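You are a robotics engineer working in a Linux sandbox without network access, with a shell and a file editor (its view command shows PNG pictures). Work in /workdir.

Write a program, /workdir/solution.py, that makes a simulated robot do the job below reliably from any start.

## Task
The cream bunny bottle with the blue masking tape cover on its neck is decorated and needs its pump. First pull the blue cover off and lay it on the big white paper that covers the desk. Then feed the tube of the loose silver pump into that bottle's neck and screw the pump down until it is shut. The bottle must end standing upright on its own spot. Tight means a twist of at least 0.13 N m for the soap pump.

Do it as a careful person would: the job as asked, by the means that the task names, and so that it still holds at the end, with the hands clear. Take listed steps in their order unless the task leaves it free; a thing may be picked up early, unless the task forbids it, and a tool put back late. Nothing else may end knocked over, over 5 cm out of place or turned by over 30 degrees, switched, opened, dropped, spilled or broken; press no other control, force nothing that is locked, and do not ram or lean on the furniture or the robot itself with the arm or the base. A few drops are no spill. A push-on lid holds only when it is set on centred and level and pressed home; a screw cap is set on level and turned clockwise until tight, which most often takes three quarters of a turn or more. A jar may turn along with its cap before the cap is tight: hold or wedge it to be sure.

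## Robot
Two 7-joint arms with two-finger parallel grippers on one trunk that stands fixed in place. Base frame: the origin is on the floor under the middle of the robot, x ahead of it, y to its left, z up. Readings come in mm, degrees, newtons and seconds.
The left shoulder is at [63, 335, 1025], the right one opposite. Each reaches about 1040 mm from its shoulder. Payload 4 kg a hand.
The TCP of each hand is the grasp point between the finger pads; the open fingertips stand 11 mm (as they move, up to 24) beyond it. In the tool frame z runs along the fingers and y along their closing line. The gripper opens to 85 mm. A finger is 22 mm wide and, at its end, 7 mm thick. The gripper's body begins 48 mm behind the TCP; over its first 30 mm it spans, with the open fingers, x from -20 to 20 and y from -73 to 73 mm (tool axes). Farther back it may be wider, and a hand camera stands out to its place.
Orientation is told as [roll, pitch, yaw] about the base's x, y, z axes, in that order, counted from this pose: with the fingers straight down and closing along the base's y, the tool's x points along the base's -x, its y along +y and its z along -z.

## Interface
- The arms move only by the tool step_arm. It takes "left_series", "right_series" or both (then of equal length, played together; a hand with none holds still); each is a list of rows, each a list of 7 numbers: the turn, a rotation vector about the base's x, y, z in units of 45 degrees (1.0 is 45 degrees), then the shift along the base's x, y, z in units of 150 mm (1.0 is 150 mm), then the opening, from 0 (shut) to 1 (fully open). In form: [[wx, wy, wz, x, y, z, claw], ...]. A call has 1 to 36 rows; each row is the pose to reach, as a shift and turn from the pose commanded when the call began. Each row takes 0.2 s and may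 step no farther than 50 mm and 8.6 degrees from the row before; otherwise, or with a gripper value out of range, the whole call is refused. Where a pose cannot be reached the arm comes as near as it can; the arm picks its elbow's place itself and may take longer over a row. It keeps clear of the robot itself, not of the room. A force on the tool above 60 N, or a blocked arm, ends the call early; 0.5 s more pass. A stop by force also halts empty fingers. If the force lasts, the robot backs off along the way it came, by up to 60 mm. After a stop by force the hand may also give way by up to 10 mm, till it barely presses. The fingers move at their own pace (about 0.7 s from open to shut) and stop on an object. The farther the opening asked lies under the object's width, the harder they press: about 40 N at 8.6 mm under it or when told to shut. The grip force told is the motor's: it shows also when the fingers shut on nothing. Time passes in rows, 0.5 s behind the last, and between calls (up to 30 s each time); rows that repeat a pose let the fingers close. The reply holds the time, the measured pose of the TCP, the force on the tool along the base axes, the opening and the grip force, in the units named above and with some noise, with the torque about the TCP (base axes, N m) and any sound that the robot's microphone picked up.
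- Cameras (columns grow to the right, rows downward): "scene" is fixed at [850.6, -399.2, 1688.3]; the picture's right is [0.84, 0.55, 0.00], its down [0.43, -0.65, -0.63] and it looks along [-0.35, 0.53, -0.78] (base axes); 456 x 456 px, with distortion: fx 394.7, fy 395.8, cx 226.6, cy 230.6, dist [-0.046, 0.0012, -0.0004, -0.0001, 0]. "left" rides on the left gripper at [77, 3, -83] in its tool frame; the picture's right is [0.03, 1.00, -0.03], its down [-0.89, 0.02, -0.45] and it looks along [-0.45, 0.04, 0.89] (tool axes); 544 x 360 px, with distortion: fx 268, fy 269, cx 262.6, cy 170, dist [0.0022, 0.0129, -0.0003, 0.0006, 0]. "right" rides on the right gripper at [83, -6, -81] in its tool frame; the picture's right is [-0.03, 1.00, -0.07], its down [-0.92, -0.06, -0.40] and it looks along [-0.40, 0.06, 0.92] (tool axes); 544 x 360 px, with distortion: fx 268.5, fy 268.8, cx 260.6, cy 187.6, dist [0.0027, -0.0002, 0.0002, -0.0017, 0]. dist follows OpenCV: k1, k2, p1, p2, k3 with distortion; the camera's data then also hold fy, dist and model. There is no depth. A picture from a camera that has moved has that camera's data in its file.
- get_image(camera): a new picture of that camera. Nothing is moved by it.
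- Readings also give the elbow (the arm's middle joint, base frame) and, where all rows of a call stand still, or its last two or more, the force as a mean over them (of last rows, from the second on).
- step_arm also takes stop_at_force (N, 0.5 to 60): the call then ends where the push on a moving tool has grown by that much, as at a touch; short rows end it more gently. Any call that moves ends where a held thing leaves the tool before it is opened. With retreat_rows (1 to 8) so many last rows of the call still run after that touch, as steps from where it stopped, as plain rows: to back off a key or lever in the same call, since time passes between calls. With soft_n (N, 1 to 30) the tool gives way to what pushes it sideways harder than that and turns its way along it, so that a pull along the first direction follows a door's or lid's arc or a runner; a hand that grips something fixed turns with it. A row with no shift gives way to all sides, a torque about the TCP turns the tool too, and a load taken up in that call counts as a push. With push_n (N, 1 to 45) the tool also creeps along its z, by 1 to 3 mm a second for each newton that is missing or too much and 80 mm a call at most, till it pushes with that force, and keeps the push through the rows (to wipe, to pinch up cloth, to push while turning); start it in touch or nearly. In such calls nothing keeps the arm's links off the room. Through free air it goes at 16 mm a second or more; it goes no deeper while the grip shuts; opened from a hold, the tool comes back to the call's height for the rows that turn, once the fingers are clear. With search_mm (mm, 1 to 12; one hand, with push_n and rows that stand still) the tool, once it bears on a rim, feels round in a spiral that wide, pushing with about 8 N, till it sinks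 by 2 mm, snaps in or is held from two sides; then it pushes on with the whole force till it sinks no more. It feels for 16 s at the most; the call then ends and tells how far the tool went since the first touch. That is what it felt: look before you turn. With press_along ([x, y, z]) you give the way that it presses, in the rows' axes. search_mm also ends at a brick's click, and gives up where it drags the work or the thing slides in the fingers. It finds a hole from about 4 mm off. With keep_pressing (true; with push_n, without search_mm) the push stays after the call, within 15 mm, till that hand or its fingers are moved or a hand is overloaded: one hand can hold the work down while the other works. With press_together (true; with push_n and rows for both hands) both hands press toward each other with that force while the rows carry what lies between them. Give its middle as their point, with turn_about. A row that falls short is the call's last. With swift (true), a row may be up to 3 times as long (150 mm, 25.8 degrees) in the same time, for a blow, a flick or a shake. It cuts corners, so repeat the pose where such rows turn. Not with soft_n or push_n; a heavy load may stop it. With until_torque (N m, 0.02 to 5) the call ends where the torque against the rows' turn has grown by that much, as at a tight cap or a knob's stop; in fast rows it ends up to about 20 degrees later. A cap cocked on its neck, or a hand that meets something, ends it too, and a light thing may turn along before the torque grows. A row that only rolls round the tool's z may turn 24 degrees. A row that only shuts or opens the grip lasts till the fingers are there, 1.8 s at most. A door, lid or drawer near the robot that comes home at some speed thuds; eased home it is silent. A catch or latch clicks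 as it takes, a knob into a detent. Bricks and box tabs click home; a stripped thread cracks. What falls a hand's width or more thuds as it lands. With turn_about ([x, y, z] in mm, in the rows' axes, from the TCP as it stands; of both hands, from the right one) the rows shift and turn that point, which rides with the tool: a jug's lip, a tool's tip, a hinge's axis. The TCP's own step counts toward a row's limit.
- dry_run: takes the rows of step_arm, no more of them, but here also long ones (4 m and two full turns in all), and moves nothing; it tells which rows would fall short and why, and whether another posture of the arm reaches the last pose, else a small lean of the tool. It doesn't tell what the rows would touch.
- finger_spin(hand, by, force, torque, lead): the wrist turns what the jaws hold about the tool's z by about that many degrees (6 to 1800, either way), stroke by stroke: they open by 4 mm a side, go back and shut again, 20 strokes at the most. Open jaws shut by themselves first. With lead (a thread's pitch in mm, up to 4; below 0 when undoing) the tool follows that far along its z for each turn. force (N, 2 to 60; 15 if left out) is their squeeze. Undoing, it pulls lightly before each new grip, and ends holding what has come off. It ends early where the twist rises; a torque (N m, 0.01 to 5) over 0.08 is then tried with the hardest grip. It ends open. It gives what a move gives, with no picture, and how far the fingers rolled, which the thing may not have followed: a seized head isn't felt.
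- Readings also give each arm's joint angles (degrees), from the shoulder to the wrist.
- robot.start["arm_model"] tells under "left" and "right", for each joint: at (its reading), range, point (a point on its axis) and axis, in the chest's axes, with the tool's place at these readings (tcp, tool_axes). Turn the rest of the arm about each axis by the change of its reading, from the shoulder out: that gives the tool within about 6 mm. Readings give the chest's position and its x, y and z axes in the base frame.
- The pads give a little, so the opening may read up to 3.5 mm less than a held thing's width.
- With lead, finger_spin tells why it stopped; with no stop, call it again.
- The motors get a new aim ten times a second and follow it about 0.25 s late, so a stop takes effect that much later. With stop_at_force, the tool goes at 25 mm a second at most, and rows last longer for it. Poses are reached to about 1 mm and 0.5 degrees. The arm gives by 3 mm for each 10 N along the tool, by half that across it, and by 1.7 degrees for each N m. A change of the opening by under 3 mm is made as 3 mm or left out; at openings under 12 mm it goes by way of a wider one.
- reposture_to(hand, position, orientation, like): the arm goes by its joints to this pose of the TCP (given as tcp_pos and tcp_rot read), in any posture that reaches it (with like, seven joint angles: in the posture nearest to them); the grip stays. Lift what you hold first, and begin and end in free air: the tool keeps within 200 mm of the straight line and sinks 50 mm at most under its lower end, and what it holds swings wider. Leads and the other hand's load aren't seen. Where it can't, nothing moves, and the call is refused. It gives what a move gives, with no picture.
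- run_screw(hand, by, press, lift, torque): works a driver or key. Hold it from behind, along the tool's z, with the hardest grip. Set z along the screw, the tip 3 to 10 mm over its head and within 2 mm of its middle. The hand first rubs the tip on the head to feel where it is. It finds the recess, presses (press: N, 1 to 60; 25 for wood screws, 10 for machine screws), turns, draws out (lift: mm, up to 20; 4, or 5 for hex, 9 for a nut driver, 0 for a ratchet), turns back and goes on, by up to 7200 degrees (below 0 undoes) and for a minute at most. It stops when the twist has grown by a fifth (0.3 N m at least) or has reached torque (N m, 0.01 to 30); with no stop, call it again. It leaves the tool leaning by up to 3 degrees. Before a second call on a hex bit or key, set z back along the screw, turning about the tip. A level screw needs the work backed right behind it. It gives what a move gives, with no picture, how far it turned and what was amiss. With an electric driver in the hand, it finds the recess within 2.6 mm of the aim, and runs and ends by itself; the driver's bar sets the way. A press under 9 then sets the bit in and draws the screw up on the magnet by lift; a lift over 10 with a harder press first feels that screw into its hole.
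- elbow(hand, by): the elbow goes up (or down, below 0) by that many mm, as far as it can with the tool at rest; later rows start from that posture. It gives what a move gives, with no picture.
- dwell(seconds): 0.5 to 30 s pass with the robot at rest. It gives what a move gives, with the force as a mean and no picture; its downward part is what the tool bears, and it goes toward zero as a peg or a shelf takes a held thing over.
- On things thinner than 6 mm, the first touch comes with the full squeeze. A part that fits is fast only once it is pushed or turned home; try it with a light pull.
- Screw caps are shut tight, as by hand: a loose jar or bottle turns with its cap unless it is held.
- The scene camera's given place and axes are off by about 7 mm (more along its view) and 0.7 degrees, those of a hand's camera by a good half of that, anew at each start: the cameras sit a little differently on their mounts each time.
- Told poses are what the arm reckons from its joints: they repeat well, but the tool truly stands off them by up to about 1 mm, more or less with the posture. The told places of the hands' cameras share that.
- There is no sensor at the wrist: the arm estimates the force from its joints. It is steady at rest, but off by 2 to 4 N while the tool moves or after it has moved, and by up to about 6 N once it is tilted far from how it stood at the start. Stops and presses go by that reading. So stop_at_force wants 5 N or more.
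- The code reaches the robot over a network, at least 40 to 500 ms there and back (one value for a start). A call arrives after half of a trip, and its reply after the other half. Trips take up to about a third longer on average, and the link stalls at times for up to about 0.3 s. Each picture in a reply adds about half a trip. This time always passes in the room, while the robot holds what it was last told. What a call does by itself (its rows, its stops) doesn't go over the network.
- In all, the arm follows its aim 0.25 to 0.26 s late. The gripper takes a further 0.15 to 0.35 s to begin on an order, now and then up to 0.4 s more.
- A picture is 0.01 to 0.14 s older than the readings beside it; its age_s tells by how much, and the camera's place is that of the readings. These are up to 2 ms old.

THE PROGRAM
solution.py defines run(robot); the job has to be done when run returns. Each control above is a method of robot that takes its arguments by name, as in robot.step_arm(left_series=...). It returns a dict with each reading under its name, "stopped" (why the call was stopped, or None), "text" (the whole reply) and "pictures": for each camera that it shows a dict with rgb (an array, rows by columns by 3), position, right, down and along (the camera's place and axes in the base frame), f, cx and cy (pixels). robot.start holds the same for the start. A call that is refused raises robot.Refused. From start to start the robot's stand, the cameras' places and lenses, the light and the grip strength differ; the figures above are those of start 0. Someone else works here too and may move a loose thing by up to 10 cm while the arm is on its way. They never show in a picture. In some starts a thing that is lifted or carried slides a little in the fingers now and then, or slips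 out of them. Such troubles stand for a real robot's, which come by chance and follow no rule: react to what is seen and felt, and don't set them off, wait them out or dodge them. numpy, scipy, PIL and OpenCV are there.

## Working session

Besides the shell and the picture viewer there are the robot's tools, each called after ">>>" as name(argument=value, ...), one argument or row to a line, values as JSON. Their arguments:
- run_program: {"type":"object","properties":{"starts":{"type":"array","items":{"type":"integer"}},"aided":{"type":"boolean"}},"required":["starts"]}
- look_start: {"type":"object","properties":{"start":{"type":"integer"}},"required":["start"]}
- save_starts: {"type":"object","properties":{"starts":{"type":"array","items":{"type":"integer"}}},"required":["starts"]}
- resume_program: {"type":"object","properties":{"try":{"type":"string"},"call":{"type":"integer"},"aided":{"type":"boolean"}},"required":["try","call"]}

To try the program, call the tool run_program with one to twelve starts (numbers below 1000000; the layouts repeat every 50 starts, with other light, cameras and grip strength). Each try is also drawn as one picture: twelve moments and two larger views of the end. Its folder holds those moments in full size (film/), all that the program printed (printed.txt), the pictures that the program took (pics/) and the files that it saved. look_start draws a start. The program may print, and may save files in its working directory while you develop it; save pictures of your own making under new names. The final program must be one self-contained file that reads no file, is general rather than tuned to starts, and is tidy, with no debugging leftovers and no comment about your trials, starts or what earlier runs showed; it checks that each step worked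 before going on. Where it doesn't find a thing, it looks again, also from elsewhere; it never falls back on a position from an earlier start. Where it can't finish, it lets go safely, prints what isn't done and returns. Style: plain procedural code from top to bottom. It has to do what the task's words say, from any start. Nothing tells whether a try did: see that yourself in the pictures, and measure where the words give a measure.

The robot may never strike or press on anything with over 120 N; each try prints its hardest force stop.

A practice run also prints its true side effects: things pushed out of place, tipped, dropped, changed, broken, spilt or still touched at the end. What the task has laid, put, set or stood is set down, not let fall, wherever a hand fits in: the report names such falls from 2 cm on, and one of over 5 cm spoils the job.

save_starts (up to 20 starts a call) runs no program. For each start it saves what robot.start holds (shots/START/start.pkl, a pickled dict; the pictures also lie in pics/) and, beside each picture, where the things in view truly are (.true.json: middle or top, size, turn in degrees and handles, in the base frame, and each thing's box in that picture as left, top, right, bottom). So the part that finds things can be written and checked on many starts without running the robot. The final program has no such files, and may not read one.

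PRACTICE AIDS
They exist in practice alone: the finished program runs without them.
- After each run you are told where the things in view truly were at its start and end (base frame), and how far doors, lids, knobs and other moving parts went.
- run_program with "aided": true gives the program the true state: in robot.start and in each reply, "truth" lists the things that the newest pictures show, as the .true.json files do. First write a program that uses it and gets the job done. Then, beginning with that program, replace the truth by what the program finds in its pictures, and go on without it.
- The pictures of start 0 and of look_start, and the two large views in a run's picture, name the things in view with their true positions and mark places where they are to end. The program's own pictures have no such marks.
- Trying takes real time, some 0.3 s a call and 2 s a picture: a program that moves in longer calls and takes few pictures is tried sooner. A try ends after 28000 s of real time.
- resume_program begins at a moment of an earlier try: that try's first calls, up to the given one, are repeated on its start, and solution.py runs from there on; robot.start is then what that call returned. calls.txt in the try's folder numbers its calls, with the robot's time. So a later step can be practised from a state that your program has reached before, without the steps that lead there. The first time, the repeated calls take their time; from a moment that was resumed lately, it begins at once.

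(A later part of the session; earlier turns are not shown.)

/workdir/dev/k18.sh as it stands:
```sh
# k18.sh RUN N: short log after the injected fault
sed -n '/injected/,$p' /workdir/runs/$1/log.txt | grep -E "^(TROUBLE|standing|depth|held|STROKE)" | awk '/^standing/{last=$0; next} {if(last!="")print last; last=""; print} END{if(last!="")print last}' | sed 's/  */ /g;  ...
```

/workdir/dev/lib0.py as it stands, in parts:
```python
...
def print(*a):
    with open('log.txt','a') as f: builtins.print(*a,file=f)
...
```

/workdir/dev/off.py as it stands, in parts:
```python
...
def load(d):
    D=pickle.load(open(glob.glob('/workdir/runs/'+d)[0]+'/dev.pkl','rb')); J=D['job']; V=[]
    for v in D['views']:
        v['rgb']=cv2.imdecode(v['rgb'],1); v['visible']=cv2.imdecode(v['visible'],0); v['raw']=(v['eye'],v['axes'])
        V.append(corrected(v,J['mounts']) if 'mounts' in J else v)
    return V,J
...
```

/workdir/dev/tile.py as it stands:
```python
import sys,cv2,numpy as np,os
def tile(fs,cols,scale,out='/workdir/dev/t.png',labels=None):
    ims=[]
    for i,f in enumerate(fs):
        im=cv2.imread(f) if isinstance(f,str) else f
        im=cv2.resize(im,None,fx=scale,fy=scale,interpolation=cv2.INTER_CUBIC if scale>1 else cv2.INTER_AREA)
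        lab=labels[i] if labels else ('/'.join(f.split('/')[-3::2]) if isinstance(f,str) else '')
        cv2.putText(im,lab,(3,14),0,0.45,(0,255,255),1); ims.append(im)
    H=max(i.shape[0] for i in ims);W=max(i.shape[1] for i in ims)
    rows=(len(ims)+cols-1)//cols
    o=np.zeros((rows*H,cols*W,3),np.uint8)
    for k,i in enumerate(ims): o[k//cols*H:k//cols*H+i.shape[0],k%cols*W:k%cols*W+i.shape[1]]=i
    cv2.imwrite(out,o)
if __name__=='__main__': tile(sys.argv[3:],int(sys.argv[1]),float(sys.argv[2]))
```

>>> run_program(
  starts=[175,167,164,102,73,75,72,114,127,163],
  aided=true,
)

```text
start 175: the program ran to its end; ended at 585 s after 270 calls; force stops 0; side effects: none; picture: runs/052_start175/film.png
truly, at the start (base frame, mm): soap dispenser bottle middle [839.0, 38.0, 800.0], turned -93.0 degrees; wood stain jar lid middle [668.0, 41.0, 833.0], turned 161.0 degrees; wood stain jar middle [668.0, 41.0, 782.0], turned 161.0 degrees; soap pump plunger middle [673.0, -140.0, 742.0], slid to -0.0 (shut 0.0, open 11.0); masking tape cover middle [839.0, 38.0, 865.0], turned -93.0 degrees; soap pump middle [760.0, -145.0, 742.0], turned -93.0 degrees; flat paintbrush middle [786.0, 273.0, 731.0], turned 4.0 degrees
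truly, at the end (base frame, mm): soap dispenser bottle middle [839.0, 37.0, 800.0], turned -93.0 degrees; wood stain jar lid middle [668.0, 41.0, 833.0], turned 161.0 degrees; soap pump plunger middle [847.0, 36.0, 900.0], slid to -0.0 (shut 0.0, open 11.0); wood stain jar middle [668.0, 41.0, 782.0], turned 161.0 degrees; soap pump middle [839.0, 37.0, 813.0], turned 79.0 degrees
truly, parts that move: soap pump plunger slides from 0 (shut) to 11 (open) mm: -0 at the start, -0 to -0 on the way, -0 at the end; ink pad lid turns from 0 (shut) to 180 (open) degrees: 180 at the start, 180 to 180 on the way, 180 at the end
FAULT shift_-40_100_0_g
Trying again, as the pump is not where it lay
The pump is shut after 362 degrees, with 0.96 N m.
Done.

start 167: the program ran to its end; ended at 588 s after 259 calls; force stops 0; side effects: none; picture: runs/052_start167/film.png
truly, at the start (base frame, mm): soap dispenser bottle middle [779.0, 181.0, 872.0], turned -85.0 degrees; flat paintbrush middle [686.0, 329.0, 797.0], turned -61.0 degrees; masking tape cover middle [779.0, 181.0, 944.0], turned -85.0 degrees; soap pump plunger middle [625.0, -36.0, 808.0], slid to -0.0 (shut 0.0, open 13.0); wood stain jar lid middle [843.0, 377.0, 909.0], turned -76.0 degrees
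truly, at the end (base frame, mm): soap dispenser bottle middle [779.0, 181.0, 872.0], turned -86.0 degrees; soap pump plunger middle [789.0, 179.0, 982.0], slid to -0.0 (shut 0.0, open 13.0); soap pump middle [779.0, 181.0, 886.0], turned 78.0 degrees
truly, parts that move: soap pump plunger slides from 0 (shut) to 13 (open) mm: -0 at the start, -0 to -0 on the way, -0 at the end; ink pad lid turns from 0 (shut) to 180 (open) degrees: 180 at the start, 180 to 180 on the way, 180 at the end
FAULT shift_120_60_10_g
Trying again, as the pump is not where it lay
The pump is shut after 361 degrees, with 1.42 N m.
Done.

start 164: the program ran to its end; ended at 674 s after 330 calls; force stops 0; side effects: none; picture: runs/052_start164/film.png
truly, at the start (base frame, mm): soap dispenser bottle middle [797.0, 47.0, 781.0], turned -89.0 degrees; kitchen roll middle [609.0, 65.0, 818.0], turned -89.0 degrees; funnel middle [534.0, -346.0, 766.0], turned 19.0 degrees; soap pump plunger middle [649.0, -133.0, 725.0], slid to -0.0 (shut 0.0, open 11.0); masking tape cover middle [797.0, 47.0, 845.0], turned -89.0 degrees; soap pump middle [734.0, -129.0, 725.0], turned -87.0 degrees; flat paintbrush middle [743.0, 166.0, 715.0], turned 7.0 degrees
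truly, at the end (base frame, mm): soap dispenser bottle middle [794.0, 43.0, 781.0], turned -91.0 degrees; kitchen roll middle [609.0, 65.0, 818.0], turned -89.0 degrees; soap pump plunger middle [801.0, 39.0, 879.0], slid to -0.0 (shut 0.0, open 11.0); soap pump middle [794.0, 43.0, 794.0], turned 61.0 degrees; funnel middle [534.0, -346.0, 766.0], turned 19.0 degrees
truly, parts that move: soap pump plunger slides from 0 (shut) to 11 (open) mm: -0 at the start, -0 to -0 on the way, -0 at the end
FAULT pumpnudged
Trying again, as the pump is not where it lay
The pump is shut after 389 degrees, with 1.56 N m.
Done.

start 102: the program ran to its end; ended at 558 s after 299 calls; force stops 0; side effects: none; picture: runs/052_start102/film.png
truly, at the start (base frame, mm): soap dispenser bottle middle [742.0, 181.0, 798.0], turned -84.0 degrees; soap pump plunger middle [603.0, -19.0, 740.0], slid to -0.0 (shut 0.0, open 11.0); soap pump middle [691.0, -10.0, 740.0], turned -84.0 degrees; masking tape cover middle [742.0, 181.0, 864.0], turned -84.0 degrees; flat paintbrush middle [702.0, 389.0, 729.0], turned -57.0 degrees; wooden stir stick middle [803.0, -218.0, 727.0], turned -10.0 degrees; glitter jar lid middle [915.0, -60.0, 840.0], turned 19.0 degrees; scalloped paper plate middle [653.0, 664.0, 770.0], turned -60.0 degrees
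truly, at the end (base frame, mm): soap dispenser bottle middle [741.0, 183.0, 798.0], turned -86.0 degrees; soap pump plunger middle [750.0, 180.0, 899.0], slid to -0.0 (shut 0.0, open 11.0); soap pump middle [741.0, 183.0, 811.0], turned 69.0 degrees
truly, parts that move: soap pump plunger slides from 0 (shut) to 11 (open) mm: -0 at the start, -0 to -0 on the way, -0 at the end
FAULT shift_10_70_10_g
Trying again, as the pump is not where it lay
The pump is shut after 363 degrees, with 0.91 N m.
Done.

start 73: the program ran to its end; ended at 537 s after 286 calls; force stops 0; side effects: none; picture: runs/052_start73/film.png
truly, at the start (base frame, mm): soap dispenser bottle middle [809.0, 8.0, 803.0], turned -94.0 degrees; glitter jar lid middle [634.0, -8.0, 851.0], turned 82.0 degrees; glitter jar middle [634.0, -8.0, 793.0], turned 82.0 degrees; soap pump plunger middle [639.0, -166.0, 745.0], slid to -0.0 (shut 0.0, open 12.0); funnel middle [670.0, -382.0, 792.0], turned -145.0 degrees; masking tape cover middle [809.0, 8.0, 869.0], turned -94.0 degrees; soap pump middle [727.0, -173.0, 745.0], turned -94.0 degrees; flat paintbrush middle [811.0, 174.0, 734.0], turned -17.0 degrees
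truly, at the end (base frame, mm): soap dispenser bottle middle [806.0, 8.0, 803.0], turned -96.0 degrees; glitter jar lid middle [634.0, -8.0, 851.0], turned 82.0 degrees; soap pump plunger middle [815.0, 7.0, 904.0], slid to -0.0 (shut 0.0, open 12.0); soap pump middle [806.0, 8.0, 816.0], turned 81.0 degrees; glitter jar middle [634.0, -8.0, 793.0], turned 82.0 degrees; funnel middle [670.0, -382.0, 792.0], turned -145.0 degrees
truly, parts that move: soap pump plunger slides from 0 (shut) to 12 (open) mm: -0 at the start, -0 to -0 on the way, -0 at the end
FAULT shift_0_70_0_g
Trying again, as the pump is not where it lay
The pump is shut after 362 degrees, with 1.18 N m.
Done.

start 75: the program ran to its end; ended at 585 s after 297 calls; force stops 0; side effects: none; picture: runs/052_start75/film.png
truly, at the start (base frame, mm): soap dispenser bottle middle [839.0, 37.0, 800.0], turned -93.0 degrees; wood stain jar lid middle [668.0, 41.0, 833.0], turned 161.0 degrees; wood stain jar middle [668.0, 41.0, 782.0], turned 161.0 degrees; soap pump plunger middle [672.0, -140.0, 742.0], slid to -0.0 (shut 0.0, open 11.0)
truly, at the end (base frame, mm): soap dispenser bottle middle [839.0, 34.0, 800.0], turned -94.0 degrees; wood stain jar lid middle [668.0, 41.0, 833.0], turned 161.0 degrees; soap pump plunger middle [847.0, 33.0, 900.0], slid to -0.0 (shut 0.0, open 11.0); wood stain jar middle [668.0, 41.0, 782.0], turned 161.0 degrees; soap pump middle [839.0, 34.0, 813.0], turned 80.0 degrees
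truly, parts that move: soap pump plunger slides from 0 (shut) to 11 (open) mm: -0 at the start, -0 to -0 on the way, -0 at the end; ink pad lid turns from 0 (shut) to 180 (open) degrees: 180 at the start, 180 to 180 on the way, 180 at the end
FAULT shift_-20_100_-15_g
Trying again, as the pump is not where it lay
The pump is shut after 513 degrees, with 1.30 N m.
Done.

start 72: the program ran to its end; ended at 572 s after 306 calls; force stops 0; side effects: none; picture: runs/052_start72/film.png
truly, at the start (base frame, mm): soap dispenser bottle middle [790.0, 40.0, 800.0], turned -96.0 degrees; kitchen roll middle [528.0, -304.0, 838.0], turned 117.0 degrees; glitter jar lid middle [589.0, 48.0, 837.0], turned -69.0 degrees; glitter jar middle [589.0, 48.0, 784.0], turned -69.0 degrees; soap pump plunger middle [614.0, -129.0, 742.0], slid to -0.0 (shut 0.0, open 12.0); soap pump middle [702.0, -138.0, 742.0], turned -95.0 degrees
truly, at the end (base frame, mm): soap dispenser bottle middle [790.0, 41.0, 800.0], turned -96.0 degrees; glitter jar lid middle [589.0, 48.0, 837.0], turned -69.0 degrees; kitchen roll middle [528.0, -304.0, 838.0], turned 117.0 degrees; soap pump plunger middle [796.0, 35.0, 901.0], slid to -0.0 (shut 0.0, open 12.0); glitter jar middle [589.0, 48.0, 784.0], turned -69.0 degrees; soap pump middle [790.0, 41.0, 813.0], turned 44.0 degrees
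truly, parts that move: soap pump plunger slides from 0 (shut) to 12 (open) mm: -0 at the start, -0 to -0 on the way, -0 at the end
FAULT shift_-25_100_10_g
Trying again, as the pump is not where it lay
The pump is shut after 360 degrees, with 0.74 N m.
Done.

start 114: the program ran to its end; ended at 591 s after 327 calls; force stops 0; side effects: none; picture: runs/052_start114/film.png
truly, at the start (base frame, mm): soap dispenser bottle middle [797.0, 47.0, 781.0], turned -89.0 degrees; kitchen roll middle [608.0, 65.0, 818.0], turned -89.0 degrees; funnel middle [533.0, -346.0, 766.0], turned 19.0 degrees; soap pump plunger middle [649.0, -133.0, 725.0], slid to -0.0 (shut 0.0, open 11.0); soap pump middle [734.0, -128.0, 725.0], turned -86.0 degrees
truly, at the end (base frame, mm): soap dispenser bottle middle [796.0, 47.0, 781.0], turned -89.0 degrees; kitchen roll middle [608.0, 65.0, 818.0], turned -89.0 degrees; soap pump plunger middle [804.0, 46.0, 879.0], slid to -0.0 (shut 0.0, open 11.0); soap pump middle [796.0, 47.0, 794.0], turned 85.0 degrees; funnel middle [533.0, -346.0, 766.0], turned 19.0 degrees
truly, parts that move: soap pump plunger slides from 0 (shut) to 11 (open) mm: -0 at the start, -0 to -0 on the way, -0 at the end
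FAULT shift_-10_45_-10_g
Trying again, as the pump is not where it lay
The pump is shut after 362 degrees, with 1.19 N m.
Done.

start 127: the program ran to its end; ended at 451 s after 215 calls; force stops 0; side effects: none; picture: runs/052_start127/film.png
truly, at the start (base frame, mm): soap dispenser bottle middle [805.0, 12.0, 886.0], turned -96.0 degrees; dark wax jar lid middle [526.0, -295.0, 899.0], turned -118.0 degrees; wood stain jar lid middle [605.0, 31.0, 938.0], turned -25.0 degrees; dark wax jar middle [526.0, -295.0, 855.0], turned -118.0 degrees; wood stain jar middle [605.0, 31.0, 874.0], turned -25.0 degrees; soap pump plunger middle [611.0, -174.0, 822.0], slid to -0.0 (shut 0.0, open 13.0); soap pump middle [708.0, -185.0, 822.0], turned -96.0 degrees; masking tape cover middle [805.0, 12.0, 959.0], turned -96.0 degrees
truly, at the end (base frame, mm): soap dispenser bottle middle [812.0, -30.0, 886.0], turned -128.0 degrees; wood stain jar lid middle [605.0, 31.0, 938.0], turned -25.0 degrees; dark wax jar lid middle [526.0, -295.0, 899.0], turned -118.0 degrees; soap pump plunger middle [806.0, -37.0, 1001.0], slid to -0.0 (shut 0.0, open 13.0); wood stain jar middle [605.0, 31.0, 874.0], turned -25.0 degrees; dark wax jar middle [526.0, -295.0, 855.0], turned -118.0 degrees; soap pump middle [812.0, -30.0, 904.0], turned -42.0 degrees
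truly, parts that move: soap pump plunger slides from 0 (shut) to 13 (open) mm: -0 at the start, -0 to -0 on the way, -0 at the end
FAULT shift_180_100_0_g
Trying again, as the pump is not where it lay
Trying again, as the bottle has left the hand
Trying again, as the bottle has left the hand
Stopped, as the bottle has left the hand. Not done: screwing the pump shut; leaving the bottle upright on its spot; the last check of the cover.

start 163: the program ran to its end; ended at 1289 s after 464 calls; force stops 0; side effects: none; picture: runs/052_start163/film.png
truly, at the start (base frame, mm): soap dispenser bottle middle [767.0, 54.0, 884.0], turned -94.0 degrees; soap pump plunger middle [581.0, -136.0, 820.0], slid to -0.0 (shut 0.0, open 13.0); masking tape cover middle [767.0, 54.0, 956.0], turned -94.0 degrees; soap pump middle [676.0, -143.0, 821.0], turned -94.0 degrees
truly, at the end (base frame, mm): soap dispenser bottle middle [766.0, 54.0, 884.0], turned -94.0 degrees
truly, parts that move: soap pump plunger slides from 0 (shut) to 13 (open) mm: -0 at the start, -0 to -0 on the way, -0 at the end
FAULT pumpover
Trying again, as the pump's collar slipped out of the fingers
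Trying again, as the pump is nowhere to be seen
Trying again, as the pump lies out of reach
Trying again, as the pump lies out of reach
Trying again, as the pump lies out of reach
Stopped, as the pump lies out of reach. Not done: feeding the pump into the neck; screwing the pump shut; leaving the bottle upright on its spot; the last check of the cover.
```

```bash
cd /workdir; sed -n '/lost pump/,$p' runs/052_start127/log.txt | grep -v "^  *step\|^step" | sed 's/  */ /g; s/\(\.[0-9]\)[0-9]*/\1/g; s/ pl .*btilt/ bt/' | cut -c1-170 | tail -32; grep -n "has left the hand" -B22 -A8 dev/p8_pump.py | cut -d- -f2-
```

```text
 r 399.7 [ 38.1 -116.3 207.7] az 71.8 pt 19.9 F [-0.5, 0.5, 1.6] M 0.2 gap 0.0 0 66.4 q [ 5 68 34 37 -103 84 98] 
 r 401.8 [ 53.7 -63.1 208.3] az 72.2 pt 20.0 F [0.3, 1.5, 0.6] M 0.4 gap 0.0 0 65.9 q [ 7 72 33 28 -102 79 92] 
 r 405.3 [ 4.5 -63.8 208.7] az 72.1 pt 19.9 F [1.3, 1.1, 3.7] M 0.5 gap 0.0 0 66.4 q [ 12 62 34 52 -103 82 105] 
 ! stopped in row 14 (left hand): the held thing left the tool; the commanded pose is now the measured one
 r 407.1 [ -6.6 -112.7 208.8] az 72.1 pt 19.9 F [2.3, 0.4, 0.2] M 0.7 gap 0.0 0 66.0 q [ 8 61 33 55 -101 86 108] 
 l 409.5 [-0.9 13.8 24.6] az -79.4 pt 27.5 F [-0.6, 1.1, -0.3] M 0.2 gap 4.1 4.0 0.0 q [ 2 78 -4 38 -65 66 108] 
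 l 411.2 [-0.9 13.8 24.6] az -79.4 pt 27.5 F [-0.6, 1.1, -0.2] M 0.2 gap 8.0 8.1 0.0 q [ 2 78 -4 38 -65 66 108] 
 l 412.3 [-1.5 12.6 23.3] az -80.0 pt 27.1 F [1.5, -0.5, 0.3] M -0.0 gap 8.0 8.1 0.0 q [ 2 79 -4 37 -65 66 108] 
 l 413.9 [-1.6 12.5 23.0] az -80.0 pt 27.1 F [1.2, -0.5, 0.4] M 0.0 gap 0.0 0 66.6 q [ 2 79 -4 37 -65 66 108] 
TROUBLE the bottle has left the hand
 r 416.0 [ -6.6 -112.5 208.6] az 72.2 pt 19.9 F [2.2, 0.4, 0.3] M 0.7 gap 55.3 55 0.1 q [ 8 61 33 55 -101 86 108] 
 r 417.7 [ -22.1 -162.0 227.4] az 72.2 pt 19.9 F [1.5, -1.0, 0.0] M 0.7 gap 55.3 55 0.0 q [ 5 59 35 57 -100 90 109] 
 r 419.0 [ -22.9 -162.5 329.7] az 72.1 pt 20.2 F [1.0, 0.8, 0.2] M 0.4 gap 55.3 55 0.0 q [ 4 53 36 48 -98 92 96] 
 l 420.7 [-1.6 12.5 23.2] az -80.0 pt 27.1 F [3.1, 0.1, -0.1] M -0.2 gap 4.1 4.0 0.1 q [ 2 79 -4 37 -65 66 108] 
 l 422.4 [-1.6 12.5 23.2] az -80.0 pt 27.1 F [3.2, 0.0, -0.2] M -0.2 gap 8.0 8.1 0.1 q [ 2 79 -4 37 -65 66 108] 
 l 423.2 [-2.4 11.9 22.8] az -80.0 pt 27.0 F [2.1, 0.0, 0.0] M -0.1 gap 8.0 8.1 0.1 q [ 2 78 -5 38 -65 66 109] 
 l 424.9 [-2.3 12.3 22.7] az -80.0 pt 27.1 F [1.1, -0.6, 0.3] M 0.0 gap 0.0 0 65.8 q [ 1 78 -5 38 -65 66 109] 
TROUBLE the bottle has left the hand
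 r 426.2 [ -22.8 -162.2 329.9] az 72.1 pt 20.0 F [1.6, 0.7, 0.3] M 0.6 gap 55.3 55 0.1 q [ 4 53 36 48 -98 92 96] 
 l 427.9 [-2.3 12.3 22.6] az -80.0 pt 27.1 F [1.1, -0.7, 0.2] M 0.0 gap 4.1 4.0 0.0 q [ 1 78 -5 38 -65 66 109] 
 l 429.6 [-2.4 12.3 22.6] az -80.0 pt 27.1 F [1.2, -0.7, 0.3] M 0.0 gap 8.0 8.1 0.1 q [ 1 78 -5 38 -65 66 109] 
 l 430.5 [-2.3 12.3 22.6] az -80.0 pt 27.1 F [1.1, -0.7, 0.3] M 0.0 gap 8.0 8.1 0.0 q [ 1 78 -5 38 -65 66 109] 
 l 432.1 [-2.3 12.4 22.6] az -80.1 pt 26.6 F [0.6, -1.4, -0.7] M 0.1 gap 0.0 0 65.9 q [ 1 79 -5 38 -65 66 109] 
 r 433.4 [ -22.8 -162.2 329.9] az 72.1 pt 20.0 F [1.5, 0.7, 0.4] M 0.6 gap 55.3 55 0.1 q [ 4 53 36 48 -98 92 96] 
 l 435.7 [-2.3 12.4 22.5] az -80.1 pt 26.6 F [0.6, -1.3, -0.7] M 0.1 gap 85.2 85 0.0 q [ 1 79 -5 38 -65 66 109] 
 l 437.4 [-11.1 60.2 47.7] az -80.1 pt 26.6 F [1.9, 0.0, 0.3] M -0.1 gap 85.2 85 0.1 q [ -3 75 -5 43 -64 69 111] 
 l 438.8 [-11.2 60.5 189.6] az -80.0 pt 27.2 F [0.5, 0.9, 0.3] M 0.0 gap 85.2 85 0.1 q [ -3 64 -5 39 -60 75 97] 
 l 440.3 [-50.6 60.7 329.9] az -79.9 pt 27.2 F [0.1, 0.2, 0.6] M 0.2 gap 85.2 85 0.0 q [ -2 52 -3 39 -60 81 86] 
 r 443.7 [-122.5 -182.5 452.9] az 62.2 pt 39.1 F [0.3, 0.4, -0.3] M 0.5 gap 55.3 55 0.1 q [ -3 29 6 50 -50 82 51] [ 4 28 18 63 -58 78 63]
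 r 446.1 [-240.0 -219.9 452.7] az 29.7 pt 49.8 F [1.7, 1.9, 1.8] M 0.0 gap 55.3 55 0.2 q [ 5 3 1 78 -18 63 29] [ 4 3 0 78 -19 64 29]
 l 450.4 [-239.8 139.5 452.2] az -30.0 pt 49.9 F [0.0, -0.2, 0.4] M -0.1 gap 85.2 85 0.1 q [ 15 4 2 76 -12 61 19] [ 13 4 0 76 -12 61 19]
end 450.4 871.2
```

View /workdir/runs/052_start127/film.png

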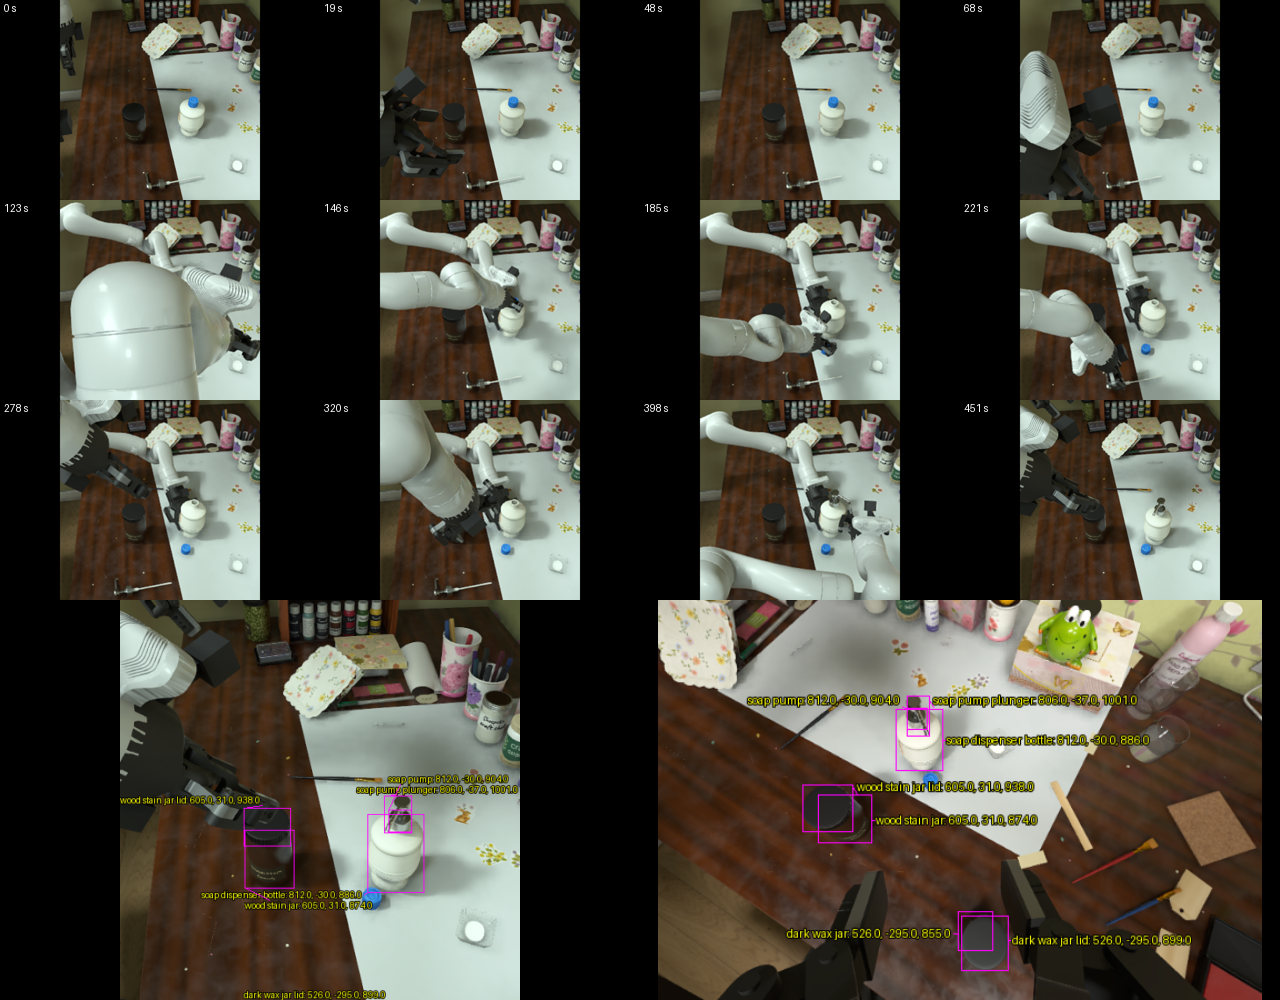

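```bash
cd /workdir && grep -E "^ l |^(depth|standing|STROKE|turned|crept|push|bottle|off|left)| ! " runs/052_start127/log.txt | sed 's/  */ /g; s/\(\.[0-9]\)[0-9]*/\1/g; s/ pl .*btilt/ bt/; s/ q \[.*//' | cut -c1-190 | sed -n '14,52p'; sed -n '/^def screw_stroke/,$p' dev/p8_pump.py | tail -n +21; grep -n "^def " dev/p7_cover.py | head -8;  sed -n '/^def bottle_grasp/,/^def cover_grasp/p' dev/p7_cover.py
```

```text
turned 50.3 0.2 -0.0 [-1.1, -2.1, -0.5] 82.4
standing [-0.6 1.8 -1.2] [0.4 0.8] 0.5 0.5 | err [-0.4 -0.3 2.8] axis err [ 0.9 -0.3 0.0] yaw 33.0 tilt 1 h 142.5 bt 1 byaw -98.0
STROKE 0 50.8 1.2
 ! stopped in row 14 (left hand): the held thing left the tool; the commanded pose is now the measured one

def push_spout_past(job):
    """Push the spout past the hand's side with the shut fingertips; gives the torque if it stood fast, else 0."""
    azimuth, (collar, pump_axes), before = job["stroke"][0], job["pump"], job["turned"]
    axes, toward, left = attitude(azimuth, SIDE_PITCH), -level(azimuth), level(azimuth + 90)
    hub, lever, force = collar + 39 * job["size"] * UP - 24 * axes[:, 2], 33, 11
    arc = [(lever * np.cos(a), (lever if a > 0 else 70) * np.sin(a) - 8) for a in np.radians(np.arange(-60, 69, 4))]
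    path = [(hub + out * toward + across * left, axes) for out, across in arc]
    arrive(job, "right", path[0][0] + 55 * toward, axes, pace=15)
    grip(job, "right", 0)
    arrive(job, "right", path[0][0], axes, pace=10)
    stopped = follow(job, {"right": path}, stop_at_force=force)
    if not stopped:
        note_turn(job, wrapped(bearing(pump_axes[:, 0]) - azimuth - 120))
    nudge(job, "right", 50 * toward - 5 * left, pace=12)
    if stopped:
        settle_bottle(job)
    stand_back(job)
    return force * lever / 1000 if stopped and job["turned"] < before + 6 else 0


def keep_on_spot(job):
    """Bring the bottle back with the left hand if it has crept."""
    collar, pump_axes = job["pump"]
    crept = (collar - job["foot"]) * [1, 1, 0]
    if seated(job) and np.linalg.norm(crept) > 7:
        settle_bottle(job, min(np.linalg.norm(crept), 10) * unit(crept))
        job["pump"] = collar - crept, pump_axes
        measure_standing_pump(job)


def screw_pump(job):
    """Turn the collar clockwise, stroke by stroke, till it is down and bears the torque."""
    if not holding(job, "right"):
        settle_bottle(job)
        stand_back(job)
    (first, last), stops, torque = job["stroke"], 0, 0
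    for _ in range(30):
        before, borne = job["turned"], torque
        sides = np.arange(first, last + 10, -2) if job["turned"] > 250 or not seated(job) else [first]
        torque = screw_stroke(job) if holding(job, "right") or take_collar(job, sides) else push_spout_past(job)
        keep_on_spot(job)
        sunk = job["mouth"][2] - job["pump"][0][2]
        log("STROKE", torque, job["turned"], sunk)  #D
        if torque < SURELY_TIGHT and (min(torque, borne) < TIGHT or job["turned"] > before + 4):
            continue
        if sunk > (1 if job["turned"] > 250 else 6 - stops):
            print(f"The pump is shut after {job['turned']:.0f} degrees, with {torque:.2f} N m.")
            return
        stops += 1
        require(stops < 4, "the pump sticks before it is down")
        if take_collar(job, [first - 20]):
            turn_collar(job, -20)
            seat_collar(job)
    raise RuntimeError("the pump does not come tight")


3:def cover_near(job, camera, expected, within):
10:def bottle_grasp(job, shunned):
22:def settle_bottle(job, crept=0):
32:def shut_on_bottle(job):
46:def hold_bottle(job):
74:def cover_grasp(job, cover, azimuth, pitch):
79:def choose_spot(job, pitch):
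98:def ease_off(job):
def bottle_grasp(job, shunned):
    """The left hand's pose at the bottle's foot, from the side that has room and clear above flat things."""
    choices = []
    for azimuth in range(-114, -15, 2):
        place, axes = on_bottle(job, 21) - 12.5 * level(azimuth), attitude(azimuth, 27)
        cost = (crowding(job, "left", way_in(job, "left", place, axes, 45)) + 0.02 * (azimuth + 80) ** 2
                + sum(100 * (abs(azimuth - other) < 20) for other in shunned))
        choices.append((cost, place, axes))
    log("left", min(choices, key=lambda choice: choice[0])[0])  #D
    return min(choices, key=lambda choice: choice[0])[1:]


def settle_bottle(job, crept=0):
    """Loosen the left grip so that the bottle stands flat, grip it where it has crept to, and slide it back."""
    place, axes = job["left grasp"]
    for _ in range(2):
        grip(job, "left", gap(job, "left") + 4)
    move(job, "left", place + crept, axes, pace=2, stop_at_force=12)
    require(abs(grip(job, "left", 0) - FOOT_WIDTH * job["size"]) < 7, "the bottle has left the hand")
    move(job, "left", place, axes, pace=2, stop_at_force=15)


def shut_on_bottle(job):
    """Shut the left hand on the foot, and again a little lower if that wedges the bottle out; true if it holds."""
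    cover = on_bottle(job, COVER_MIDDLE)
    before = cover_near(job, "right", cover, 20)
    if abs(grip(job, "left", 0) - FOOT_WIDTH * job["size"]) > 7:
        return False
    after = cover_near(job, "right", cover, 20)
    if before is not None and after is not None and np.linalg.norm(after - before) > 3:
        job["left grasp"] = job["left grasp"][0] - UP, job["left grasp"][1]
        settle_bottle(job, after - before)
        log("reseated", after - before, cover_near(job, "right", cover, 30) - before)  #D
    return True


def hold_bottle(job):
    """Take the bottle by its foot with the left hand, while the right one watches that it stays put."""
    if holding(job, "left"):
        if job["mouth"] is None:
            settle_bottle(job)
        return
    shunned = []
    for _ in range(4):
        place, axes = job["left grasp"] = bottle_grasp(job, shunned)
        job["left azimuth"], job["mouth"] = bearing(axes[:, 2]), None
        hover = place - 45 * axes[:, 2]
        travel(job, "left", raised(job, "left", hover, axes, job["foot"][2] + 190), axes)
        for goal in (raised(job, "left", hover, axes, job["foot"][2] + 115), hover, place, place):
            if job["covered"] and cover_near(job, "right", on_bottle(job, COVER_MIDDLE), 6) is None:
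                break
            move(job, "left", goal, axes, pace=10, stop_at_force=12)
            if np.linalg.norm(pose(job, "left")[0] - goal) > 6:
                shunned.append(job["left azimuth"])
                break
        else:
            if shut_on_bottle(job):
                return
        let_go(job, "left")
        if job["covered"]:
            survey(job)
    raise RuntimeError("the left hand gets no hold of the bottle")


def cover_grasp(job, cover, azimuth, pitch):
```

```bash
cd /workdir && grep -E "^ l |^(depth|standing|STROKE|turned|left|reseated|survey)| ! " runs/052_start127/log.txt | sed 's/  */ /g; s/\(\.[0-9]\)[0-9]*/\1/g; s/ pl .*btilt/ bt/; s/ q \[.*//' | cut -c1-190 | head -14; grep -E "^ *l " runs/052_start127/log.txt | sed 's/  */ /g; s/ q \[.*//' | sed -n '14,18p'; tail -32 runs/052_start127/calls.txt | head -14 | cut -c1-150; python3 - <<'EOF'
import sys,cv2,pickle,glob; sys.path.insert(0,'dev')
from tile import tile
import numpy as np
W=pickle.load(open('/workdir/runs/052_start127/dev.pkl','rb'))['views']
print([ (v['truth'].get('soap dispenser bottle') or {}).get('centre') for v in W[18::3]+W[-2:]])
F=sorted(glob.glob('runs/052_start127/film/*')); print(F[-5:])
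tile([cv2.imdecode(v['rgb'],1)[...,::-1] for v in W[-2:]],2,1)
EOF
```

```text
survey [803.6 12.1 807.5] 1.0 [-156.2 -195.9 16.7] | err [-1.3 0.1 0.7] tilt 0 | err [-3.3 0.5 1.1] axis err [0.0 0.5 0. ] yaw -96.0 tilt 89 h 14.7 bt 0 byaw -96.0 283.4
left 0.0
 ! heard: pop
 ! heard: snap
 ! heard: pop
 ! stopped in row 17 (right hand): the force on the tool changed by as much as was asked; the commanded pose now lies on the row's line, as far along as the tool got
 ! stopped in row 15 (right hand): the force on the tool changed by as much as was asked; the commanded pose now lies on the row's line, as far along as the tool got
 ! stopped in row 20 (right hand): the force on the tool changed by as much as was asked; the commanded pose now lies on the row's line, as far along as the tool got
depth [ 0.3 -0.4 6.9]
 ! the right tool went since the first touch: [-2.1, 3.0, -8.9]
 ! stopped in row 3 (right hand): it sank and bears again, or is held from two sides; the commanded pose is now the measured one
depth [-1.4 2.3 -1.2] | err [-0.4 -0.5 1.7] axis err [ 0.4 -0.6 0.0] yaw 83.0 tilt 1 h 143.4 bt 1 byaw -98.0
turned 16.7 -0.0 0.4 [1.1, -1.0, -1.1] 82.8
turned 33.4 -0.0 0.1 [0.4, -1.9, 0.9] 82.6
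 l 78.6 [ 722.6 189.1 1219.3] az -45.2 pt 45.0 F [0.2, 1.1, -0.1] M 0.04 gap 85.2 85 0.1
 l 114.0 [-45.83 51.59 330.35] az -80.1 pt 27.2 F [-1.2, 0.1, -0.2] M 0.14 gap 85.2 85 0.0
 l 115.7 [ -8.43 51.89 189.75] az -80.2 pt 26.7 F [0.3, 0.6, 0.2] M 0.19 gap 85.2 85 0.1
 l 119.6 [ -9.43 51.69 115.15] az -80.0 pt 26.8 F [0.0, -0.3, -0.5] M 0.32 gap 85.2 85 0.1
 l 123.5 [-9.53 51.89 43.05] az -79.5 pt 27.3 F [-0.7, -0.5, -0.5] M 0.38 gap 85.2 85 0.0
184 392.1 s step_arm
185 395.1 s step_arm
186 395.3 s get_image
187 397.7 s step_arm
188 399.7 s step_arm
189 401.8 s step_arm
190 405.3 s step_arm
191 407.1 s step_arm
192 409.5 s step_arm
193 411.2 s step_arm
194 412.3 s step_arm
195 413.9 s step_arm
196 416.0 s step_arm
197 417.7 s step_arm
[[805.0, 12.0, 886.0], [805.0, 12.0, 886.0], [804.0, 5.0, 886.0], [806.0, 4.0, 886.0], [806.0, 4.0, 886.0], [806.0, 4.0, 886.0], [806.0, 4.0, 886.0], [806.0, 4.0, 886.0], [806.0, 4.0, 886.0], [806.0, 4.0, 886.0], [806.0, 6.0, 887.0], [806.0, 6.0, 887.0], [806.0, 5.0, 887.0]]
['runs/052_start127/film/07_221s.png', 'runs/052_start127/film/08_278s.png', 'runs/052_start127/film/09_320s.png', 'runs/052_start127/film/10_398s.png', 'runs/052_start127/film/11_451s.png']
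```

View /workdir/dev/t.png

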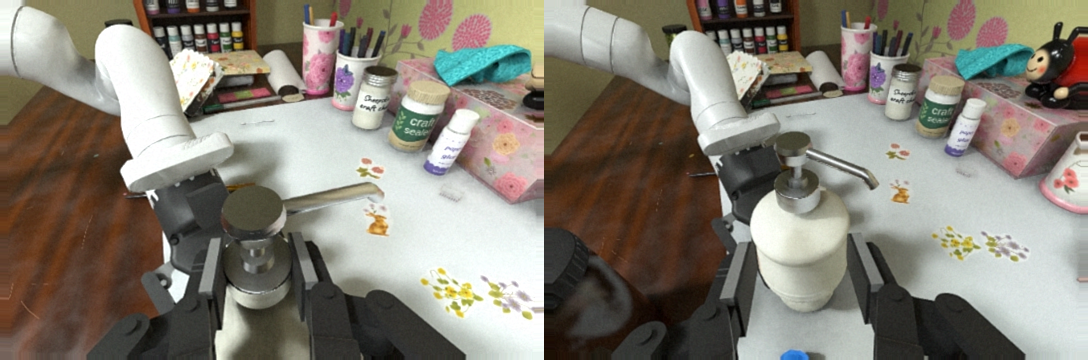

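```bash
cd /workdir && python3 - <<'EOF'
import pickle
W=pickle.load(open('/workdir/runs/052_start127/dev.pkl','rb'))['views']
print([(i,v['camera'][0],(v['truth'].get('soap dispenser bottle') or {}).get('centre'),(v['truth'].get('soap dispenser bottle') or {}).get('tilt')) for i,v in enumerate(W) if 19<=i<=29])
EOF
sed -n '/^left /,/^mouth/p' runs/052_start127/log.txt | sed 's/  */ /g; s/\(\.[0-9]\)[0-9]*/\1/g; s/ pl .*btilt/ bt/; s/ q \[.*//' | cut -c1-130 | sed -n '5,44p'; grep "^mouth" runs/052_start127/log.txt; sed -n '/^def ease_off/,/^def pick_cover_up/p' dev/p7_cover.py; sed -n '/^def grip/,/^def raised/p' dev/p5_arms.py
```

```text
[(19, 'r', [805.0, 12.0, 886.0], 0), (20, 'r', [805.0, 12.0, 886.0], 0), (21, 'r', [805.0, 12.0, 886.0], 0), (22, 'r', [803.0, 10.0, 887.0], 0), (23, 'r', [803.0, 10.0, 887.0], 0), (24, 'r', [804.0, 5.0, 886.0], 0), (25, 'r', [806.0, 4.0, 886.0], 0), (26, 'r', [806.0, 4.0, 886.0], 0), (27, 'r', [806.0, 4.0, 886.0], 0), (28, 'r', [806.0, 4.0, 886.0], 0), (29, 'r', [806.0, 4.0, 886.0], 0)]
cover seen right [0.2 1.0 0. ]
 l 119.6 [ -9.4 51.6 115.1] az -80.0 pt 26.8 F [0.0, -0.3, -0.5] M 0.3 gap 85.2 85 0.1
 view 18 right
cover seen right [0.5 1.3 0. ]
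 l 123.5 [-9.5 51.8 43.0] az -79.5 pt 27.3 F [-0.7, -0.5, -0.5] M 0.3 gap 85.2 85 0.0
 view 19 right
cover seen right [1.0 3.4 0. ]
 l 126.2 [-1.5 12.1 22.2] az -80.2 pt 26.9 F [0.5, -1.0, 0.3] M 0.0 gap 85.2 85 0.0
 view 20 right
cover seen right [0.8 3.1 0. ]
 l 127.4 [-2.0 12.4 24.0] az -80.1 pt 26.9 F [0.1, -0.4, -0.3] M -0.0 gap 85.2 85 0.2
 view 21 right
cover seen right [0.7 3.0 0. ]
 l 130.5 [-2.6 12.4 23.6] az -79.9 pt 27.2 F [-0.9, -1.6, 2.3] M 0.0 gap 65.6 0 80.2
 view 22 right
cover seen right [-0.4 0.9 0. ]
cover (np.float64(-12.6), np.float64(35.0), 45)
 r 135.4 [-43.5 -30.9 329.5] az 35.1 pt 45.1 F [-0.2, 0.9, 1.2] M 0.2 gap 85.2 60 0.0
 r 137.4 [-44.8 -30.4 212.4] az 35.0 pt 45.0 F [1.0, -0.3, 0.3] M 0.4 gap 60.4 60 0.1
 view 23 right
cover seen right [ 0.3 -2.4 0. ]
 r 139.9 [ -8.7 -9.6 169.4] az 34.7 pt 44.8 F [1.5, 0.3, 1.0] M 0.4 gap 60.4 60 0.0
 r 141.6 [ -8.6 -9.8 169.3] az 34.7 pt 44.8 F [1.6, 0.2, 0.9] M 0.4 gap 39.3 38.9 0.2
 r 143.1 [ -8.8 -9.4 169.3] az 34.9 pt 44.8 F [0.1, 2.4, 1.8] M 0.3 gap 34.3 33.9 0.8
 r 144.4 [ -8.6 -9.5 169.1] az 34.9 pt 44.8 F [1.8, 1.8, 2.0] M 0.2 gap 38.4 37.7 0.0
 r 146.0 [ -8.9 -9.1 169.2] az 35.0 pt 44.8 F [0.5, 2.5, 1.7] M 0.3 gap 33.7 32.7 1.4
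 r 147.3 [ -8.8 -10.2 169.4] az 35.0 pt 44.8 F [2.4, 2.9, 1.9] M 0.3 gap 36.4 36.5 0.0
 r 148.8 [ -8.6 -10.9 169.2] az 34.9 pt 44.9 F [0.4, 0.2, 0.3] M 0.3 gap 33.2 31.5 10.3
 ! heard: pop
 r 150.1 [ -8.4 -9.6 169.9] az 34.7 pt 44.9 F [2.1, 1.1, 1.4] M 0.3 gap 35.5 36.0 0.1
 ! heard: snap
 r 151.8 [ -8.6 -10.0 169.5] az 34.7 pt 44.8 F [1.8, 2.3, 1.4] M -0.0 gap 33.2 31.0 14.0
 r 153.2 [ -8.4 -10.3 174.3] az 34.7 pt 44.9 F [2.1, 0.9, 1.4] M 0.3 gap 33.2 31.0 15.0
 ! heard: pop
pull 153.2 lead 5.1 hand 4.8 F 1.4 -0.9 grip 15.0 cover 5.2 1 bottle -0.0 0
 r 154.7 [ -8.5 -10.4 179.0] az 34.7 pt 44.9 F [2.1, 1.0, -0.5] M 0.3 gap 33.2 31.0 14.6
pull 154.7 lead 5.1 hand 9.5 F -0.5 -0.6 grip 14.6 cover 9.2 1 bottle -0.0 1
 r 156.2 [ -8.4 -9.7 184.2] az 34.8 pt 44.8 F [2.5, -1.1, 0.7] M 0.4 gap 33.2 31.0 14.4
pull 156.2 lead 5.1 hand 14.7 F 0.7 -1.8 grip 14.4 cover 15.2 1 bottle -0.0 1
 r 157.7 [ -8.8 -9.8 189.4] az 34.7 pt 44.9 F [0.7, 1.7, 1.5] M 0.0 gap 33.2 31.0 14.7
mouth [ 1.96 -7.1  -1.65] 0.68 | err [-0.42  1.   -0.86] tilt 0
def ease_off(job):
    """Draw the gripped cover up, gently at first and harder only where it stalls; true once it is free."""
    bottom, asked, lead, farthest = pose(job, "right")[0][2], 0, 5, 0
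    for _ in range(150):
        risen = pose(job, "right")[0][2] - bottom
        if risen > 36 or not holding(job, "right"):
            return risen > 36
        if risen < farthest + 0.1:
            lead = min(lead + 0.15, 14)
        farthest = max(farthest, risen)
        step = np.clip(risen + lead - asked, 0, 6)
        asked += step
        if nudge(job, "right", step * UP, pace=1.5):
            asked = pose(job, "right")[0][2] - bottom
        dev_pull(job, lead, bottom)  #D
    nudge(job, "right", (pose(job, "right")[0][2] - bottom - asked) * UP, pace=1.5)
    return False


def pull_cover(job):
    """Pull the cover straight up off the neck; gives the hand's pitch."""
    hold_bottle(job)
    cover, choices = on_bottle(job, COVER_MIDDLE), []
    for pitch in (35, 45):
        spot_cost = choose_spot(job, pitch)[0]
        for azimuth in np.arange(job["left azimuth"] + 75, 91, 5):
            place, axes = cover_grasp(job, cover, azimuth, pitch)
            cost = crowding(job, "right", way_in(job, "right", place, axes, 60) + [(place + 45 * UP, axes)])
            choices.append((cost + spot_cost + 0.3 * abs(azimuth - 35) - 0.5 * pitch, azimuth, pitch))
    _, azimuth, pitch = min(choices)
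    log("cover", min(choices))  #D
    place, axes = cover_grasp(job, cover, azimuth, pitch)
    job["opening"]["right"] = 60
    travel(job, "right", place - 60 * axes[:, 2], axes)
    seen = cover_near(job, "right", cover, 20)
    job["covered"] = seen is not None
    require(job["covered"], "the cover is not on the neck")
    arrive(job, "right", place + np.clip(seen - cover, -3, 3), axes, pace=15)
    width = COVER_WIDTH * job["size"]
    require(abs(pinch(job, width, job["pinch"]) - width) < 5, "the fingers missed the cover")
    job["pinch"] = min(job["pinch"] + 1, COVER_GRIP + 2)
    require(ease_off(job), "the cover did not come off in the fingers")
    job["covered"] = False
    return pitch


def pick_cover_up(job):
def grip(job, hand, opening):
    job["opening"][hand] = opening
    follow(job, {hand: [pose(job, hand)] * 3})
    return gap(job, hand)


def pinch(job, opening, force):
    """Shut on a frail thing little by little, till the grip has about this force; gives its width, or 0."""
    for tolerance in np.linspace(1, 5, 30):
        grip(job, "right", opening + 5)
        width = grip(job, "right", opening)
        missing = force - job["now"]["right_gripper_force"]
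        if abs(missing) < tolerance:
            return width
        opening = max(14, opening - np.clip(missing / 9, -1.2, 1.2))
    return 0


def holding(job, hand):
    """Whether the fingers press on something; slack fingers that have not closed in are read again."""
    for _ in range(3):
        if job["now"][hand + "_gripper_force"] <= 4 and gap(job, hand) > job["opening"][hand] + 1:
            job["now"] = job["robot"].dwell(seconds=0.5)
            log("reread", hand, job["now"][hand + "_gripper_force"], gap(job, hand), job["opening"][hand])  #D
    return job["now"][hand + "_gripper_force"] > 4 and gap(job, hand) > 3


def release(job, hand):
    """Open by degrees, so that no finger drags the thing along."""
    if holding(job, hand):
        for _ in range(2):
            grip(job, hand, min(85, gap(job, hand) + 4))
    grip(job, hand, 85 if hand == "left" else 55)


def chain(job, hand, joints):
    """Tool places and axes, and the joints' points and axes, for rows of joint angles."""
    model = job["model"][hand]
    turned, shift = np.tile(np.eye(3), (len(joints), 1, 1)), job["chest"]
    points, axles = [], []
    for point, axle, angles in zip(np.array(model["point"]), unit(model["axis"]), (joints - model["at"]).T):
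        points.append(turned @ point + shift)
        axles.append(turned @ axle)
        turned = turned @ turn(angles[:, None] * axle)
        shift = points[-1] - turned @ point
    return (turned @ model["tcp"] + shift, turned @ np.transpose(model["tool_axes"]),
            np.stack(points, 1), np.stack(axles, 1))


def solve_joints(job, hand, place, axes, joints):
    """Joint angles for a pose from rows of guesses, the third joint kept; and their misfits."""
    joints = np.array(joints, float)
    for _ in range(40):
        places, turned, points, axles = chain(job, hand, joints)
        error = np.hstack([(place - places) / 300, Rotation.from_matrix(axes @ turned.transpose(0, 2, 1)).as_rotvec()])
        rates = np.concatenate([np.cross(axles, places[:, None] - points) / 300, axles], 2)
        rates[:, 2] = 0
        step = (rates @ np.linalg.solve(rates.transpose(0, 2, 1) @ rates + 1e-3 * np.eye(6), error[..., None]))[..., 0]
        joints += np.degrees(step / np.maximum(1, np.abs(step).max(1, keepdims=True) / 0.4))
    return (joints + 180) % 360 - 180, np.linalg.norm(error, axis=1)


def best_posture(job, hand, place, axes):
    """Joint angles with the elbow up, the wrist untwisted and room to every limit."""
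    guesses = list(itertools.product([10], [20], [0, -15, 15, -30, 30], [90], [-70, 0, 70], [-50, 50], [-150, 0, 150]))
    joints, misfit = solve_joints(job, hand, place, axes, guesses)
    low, high = np.transpose(job["model"][hand]["range"])
    margin = np.minimum(joints - low, high - joints).min(1)
    return joints[np.argmin(1e4 * misfit + 20 * np.maximum(0, 8 - margin) + np.abs(joints) @ [0.5, 0, 2, 0, 0.5, 0, 0])]


def overreach(job, hand, place, axes, reach=REACH):
    """The level shift by which a pose lies beyond the arm's reach."""
    arm = place - WRIST * axes[:, 2] - job["chest"] - job["model"][hand]["point"][1]
    flat = arm * [1, 1, 0]
    return unit(flat) * max(0, np.linalg.norm(flat) - np.sqrt(max(reach ** 2 - arm[2] ** 2, 0)))


def raised(job, hand, place, axes, height, reach=REACH):
```

```bash
cd /workdir; cat > dev/k29.py <<'EOF'
import pickle,glob,sys,numpy as np
np.set_printoptions(precision=1,suppress=True,linewidth=200)
R=[]
for d in sorted(glob.glob('/workdir/runs/0*')):
    r=d.split('/')[-1]
    if int(r[:3])<int(sys.argv[1]): continue
    try: D=pickle.load(open(d+'/dev.pkl','rb'))
    except Exception: continue
    j=D['job']
    if 'left grasp' not in j or j.get('mouth') is None: continue
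    p,A=j['left grasp']; u=A[:2,2]/np.linalg.norm(A[:2,2])
    C=[np.array(v['truth']['soap dispenser bottle']['centre'])[:2] for v in D['views'] if v.get('truth') and 'soap dispenser bottle' in v['truth']]
    if len(C)<25: continue
    x=(np.array(C)-p[:2])@u; k=[i for i in range(len(x)) if abs(x[i]-x[0])>.5]; k=k[0] if k else 0
    R.append((r[1:4]+r[9:],j['size'],x[0],np.median(x[k+3:k+8]),x[:-3].max(),(j['mouth']-p)[:2]@u,p[2]-j['foot'][2]))
A=np.array([r[1:] for r in R]); print(len(R),'cols size,start,after cover,max,mouth est,height'); print(np.percentile(A,[0,10,50,90,100],axis=0))
for i in np.argsort(-A[:,3])[:14]: print(R[i][0],round(A[i,0],2),A[i,1:])
print(np.corrcoef(A[:,0],A[:,3]-A[:,1])[0,1], np.std(A[:,4]-A[:,2]), np.mean(A[:,4]-A[:,2]))
EOF
python3 dev/k29.py 33
```

```text
82 cols size,start,after cover,max,mouth est,height
[[ 1.  10.8  nan 11.6 10.4 19.3]
 [ 1.  11.3  nan 12.5 11.7 20.1]
 [ 1.  12.2  nan 13.8 13.  20.9]
 [ 1.1 13.1  nan 16.2 14.4 22.9]
 [ 1.1 14.   nan 21.5 19.8 23.5]]
33_103 1.01 [12.5 13.6 21.5 13.4 21.2]
52_127 1.09 [12.8 20.9 20.9 19.8 23. ]
52_164 0.97 [11.  12.2 19.9 11.8 20.3]
47_94 0.95 [11.8 12.3 18.7 13.1 20. ]
47_102 0.99 [12.3 13.3 17.9 13.2 20.9]
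33_107 1.01 [13.4 16.7 17.7 16.5 23.2]
52_75 0.98 [12.3 15.1 16.4 14.4 20.7]
44_99 0.96 [10.8 14.3 16.2 14.8 20.2]
47_105 0.99 [13.1 15.  16.2 13.  20.9]
50_116 0.96 [12.  12.9 15.9 14.3 20.2]
47_112 0.96 [11.7 13.6 15.8 13.4 20.1]
47_107 1.01 [13.3 14.7 15.7 13.6 21.2]
33_92 1.07 [12.1 14.1 15.1 14.7 22.6]
35_66 0.96 [13.4 14.5 15.  13.2 20.2]
-0.04698934963547664 nan nan
numpy/_core/fromnumeric.py:3860: RuntimeWarning: Mean of empty slice.
  return _methods._mean(a, axis=axis, dtype=dtype,
numpy/_core/_methods.py:144: RuntimeWarning: invalid value encountered in scalar divide
  ret = ret.dtype.type(ret / rcount)
```

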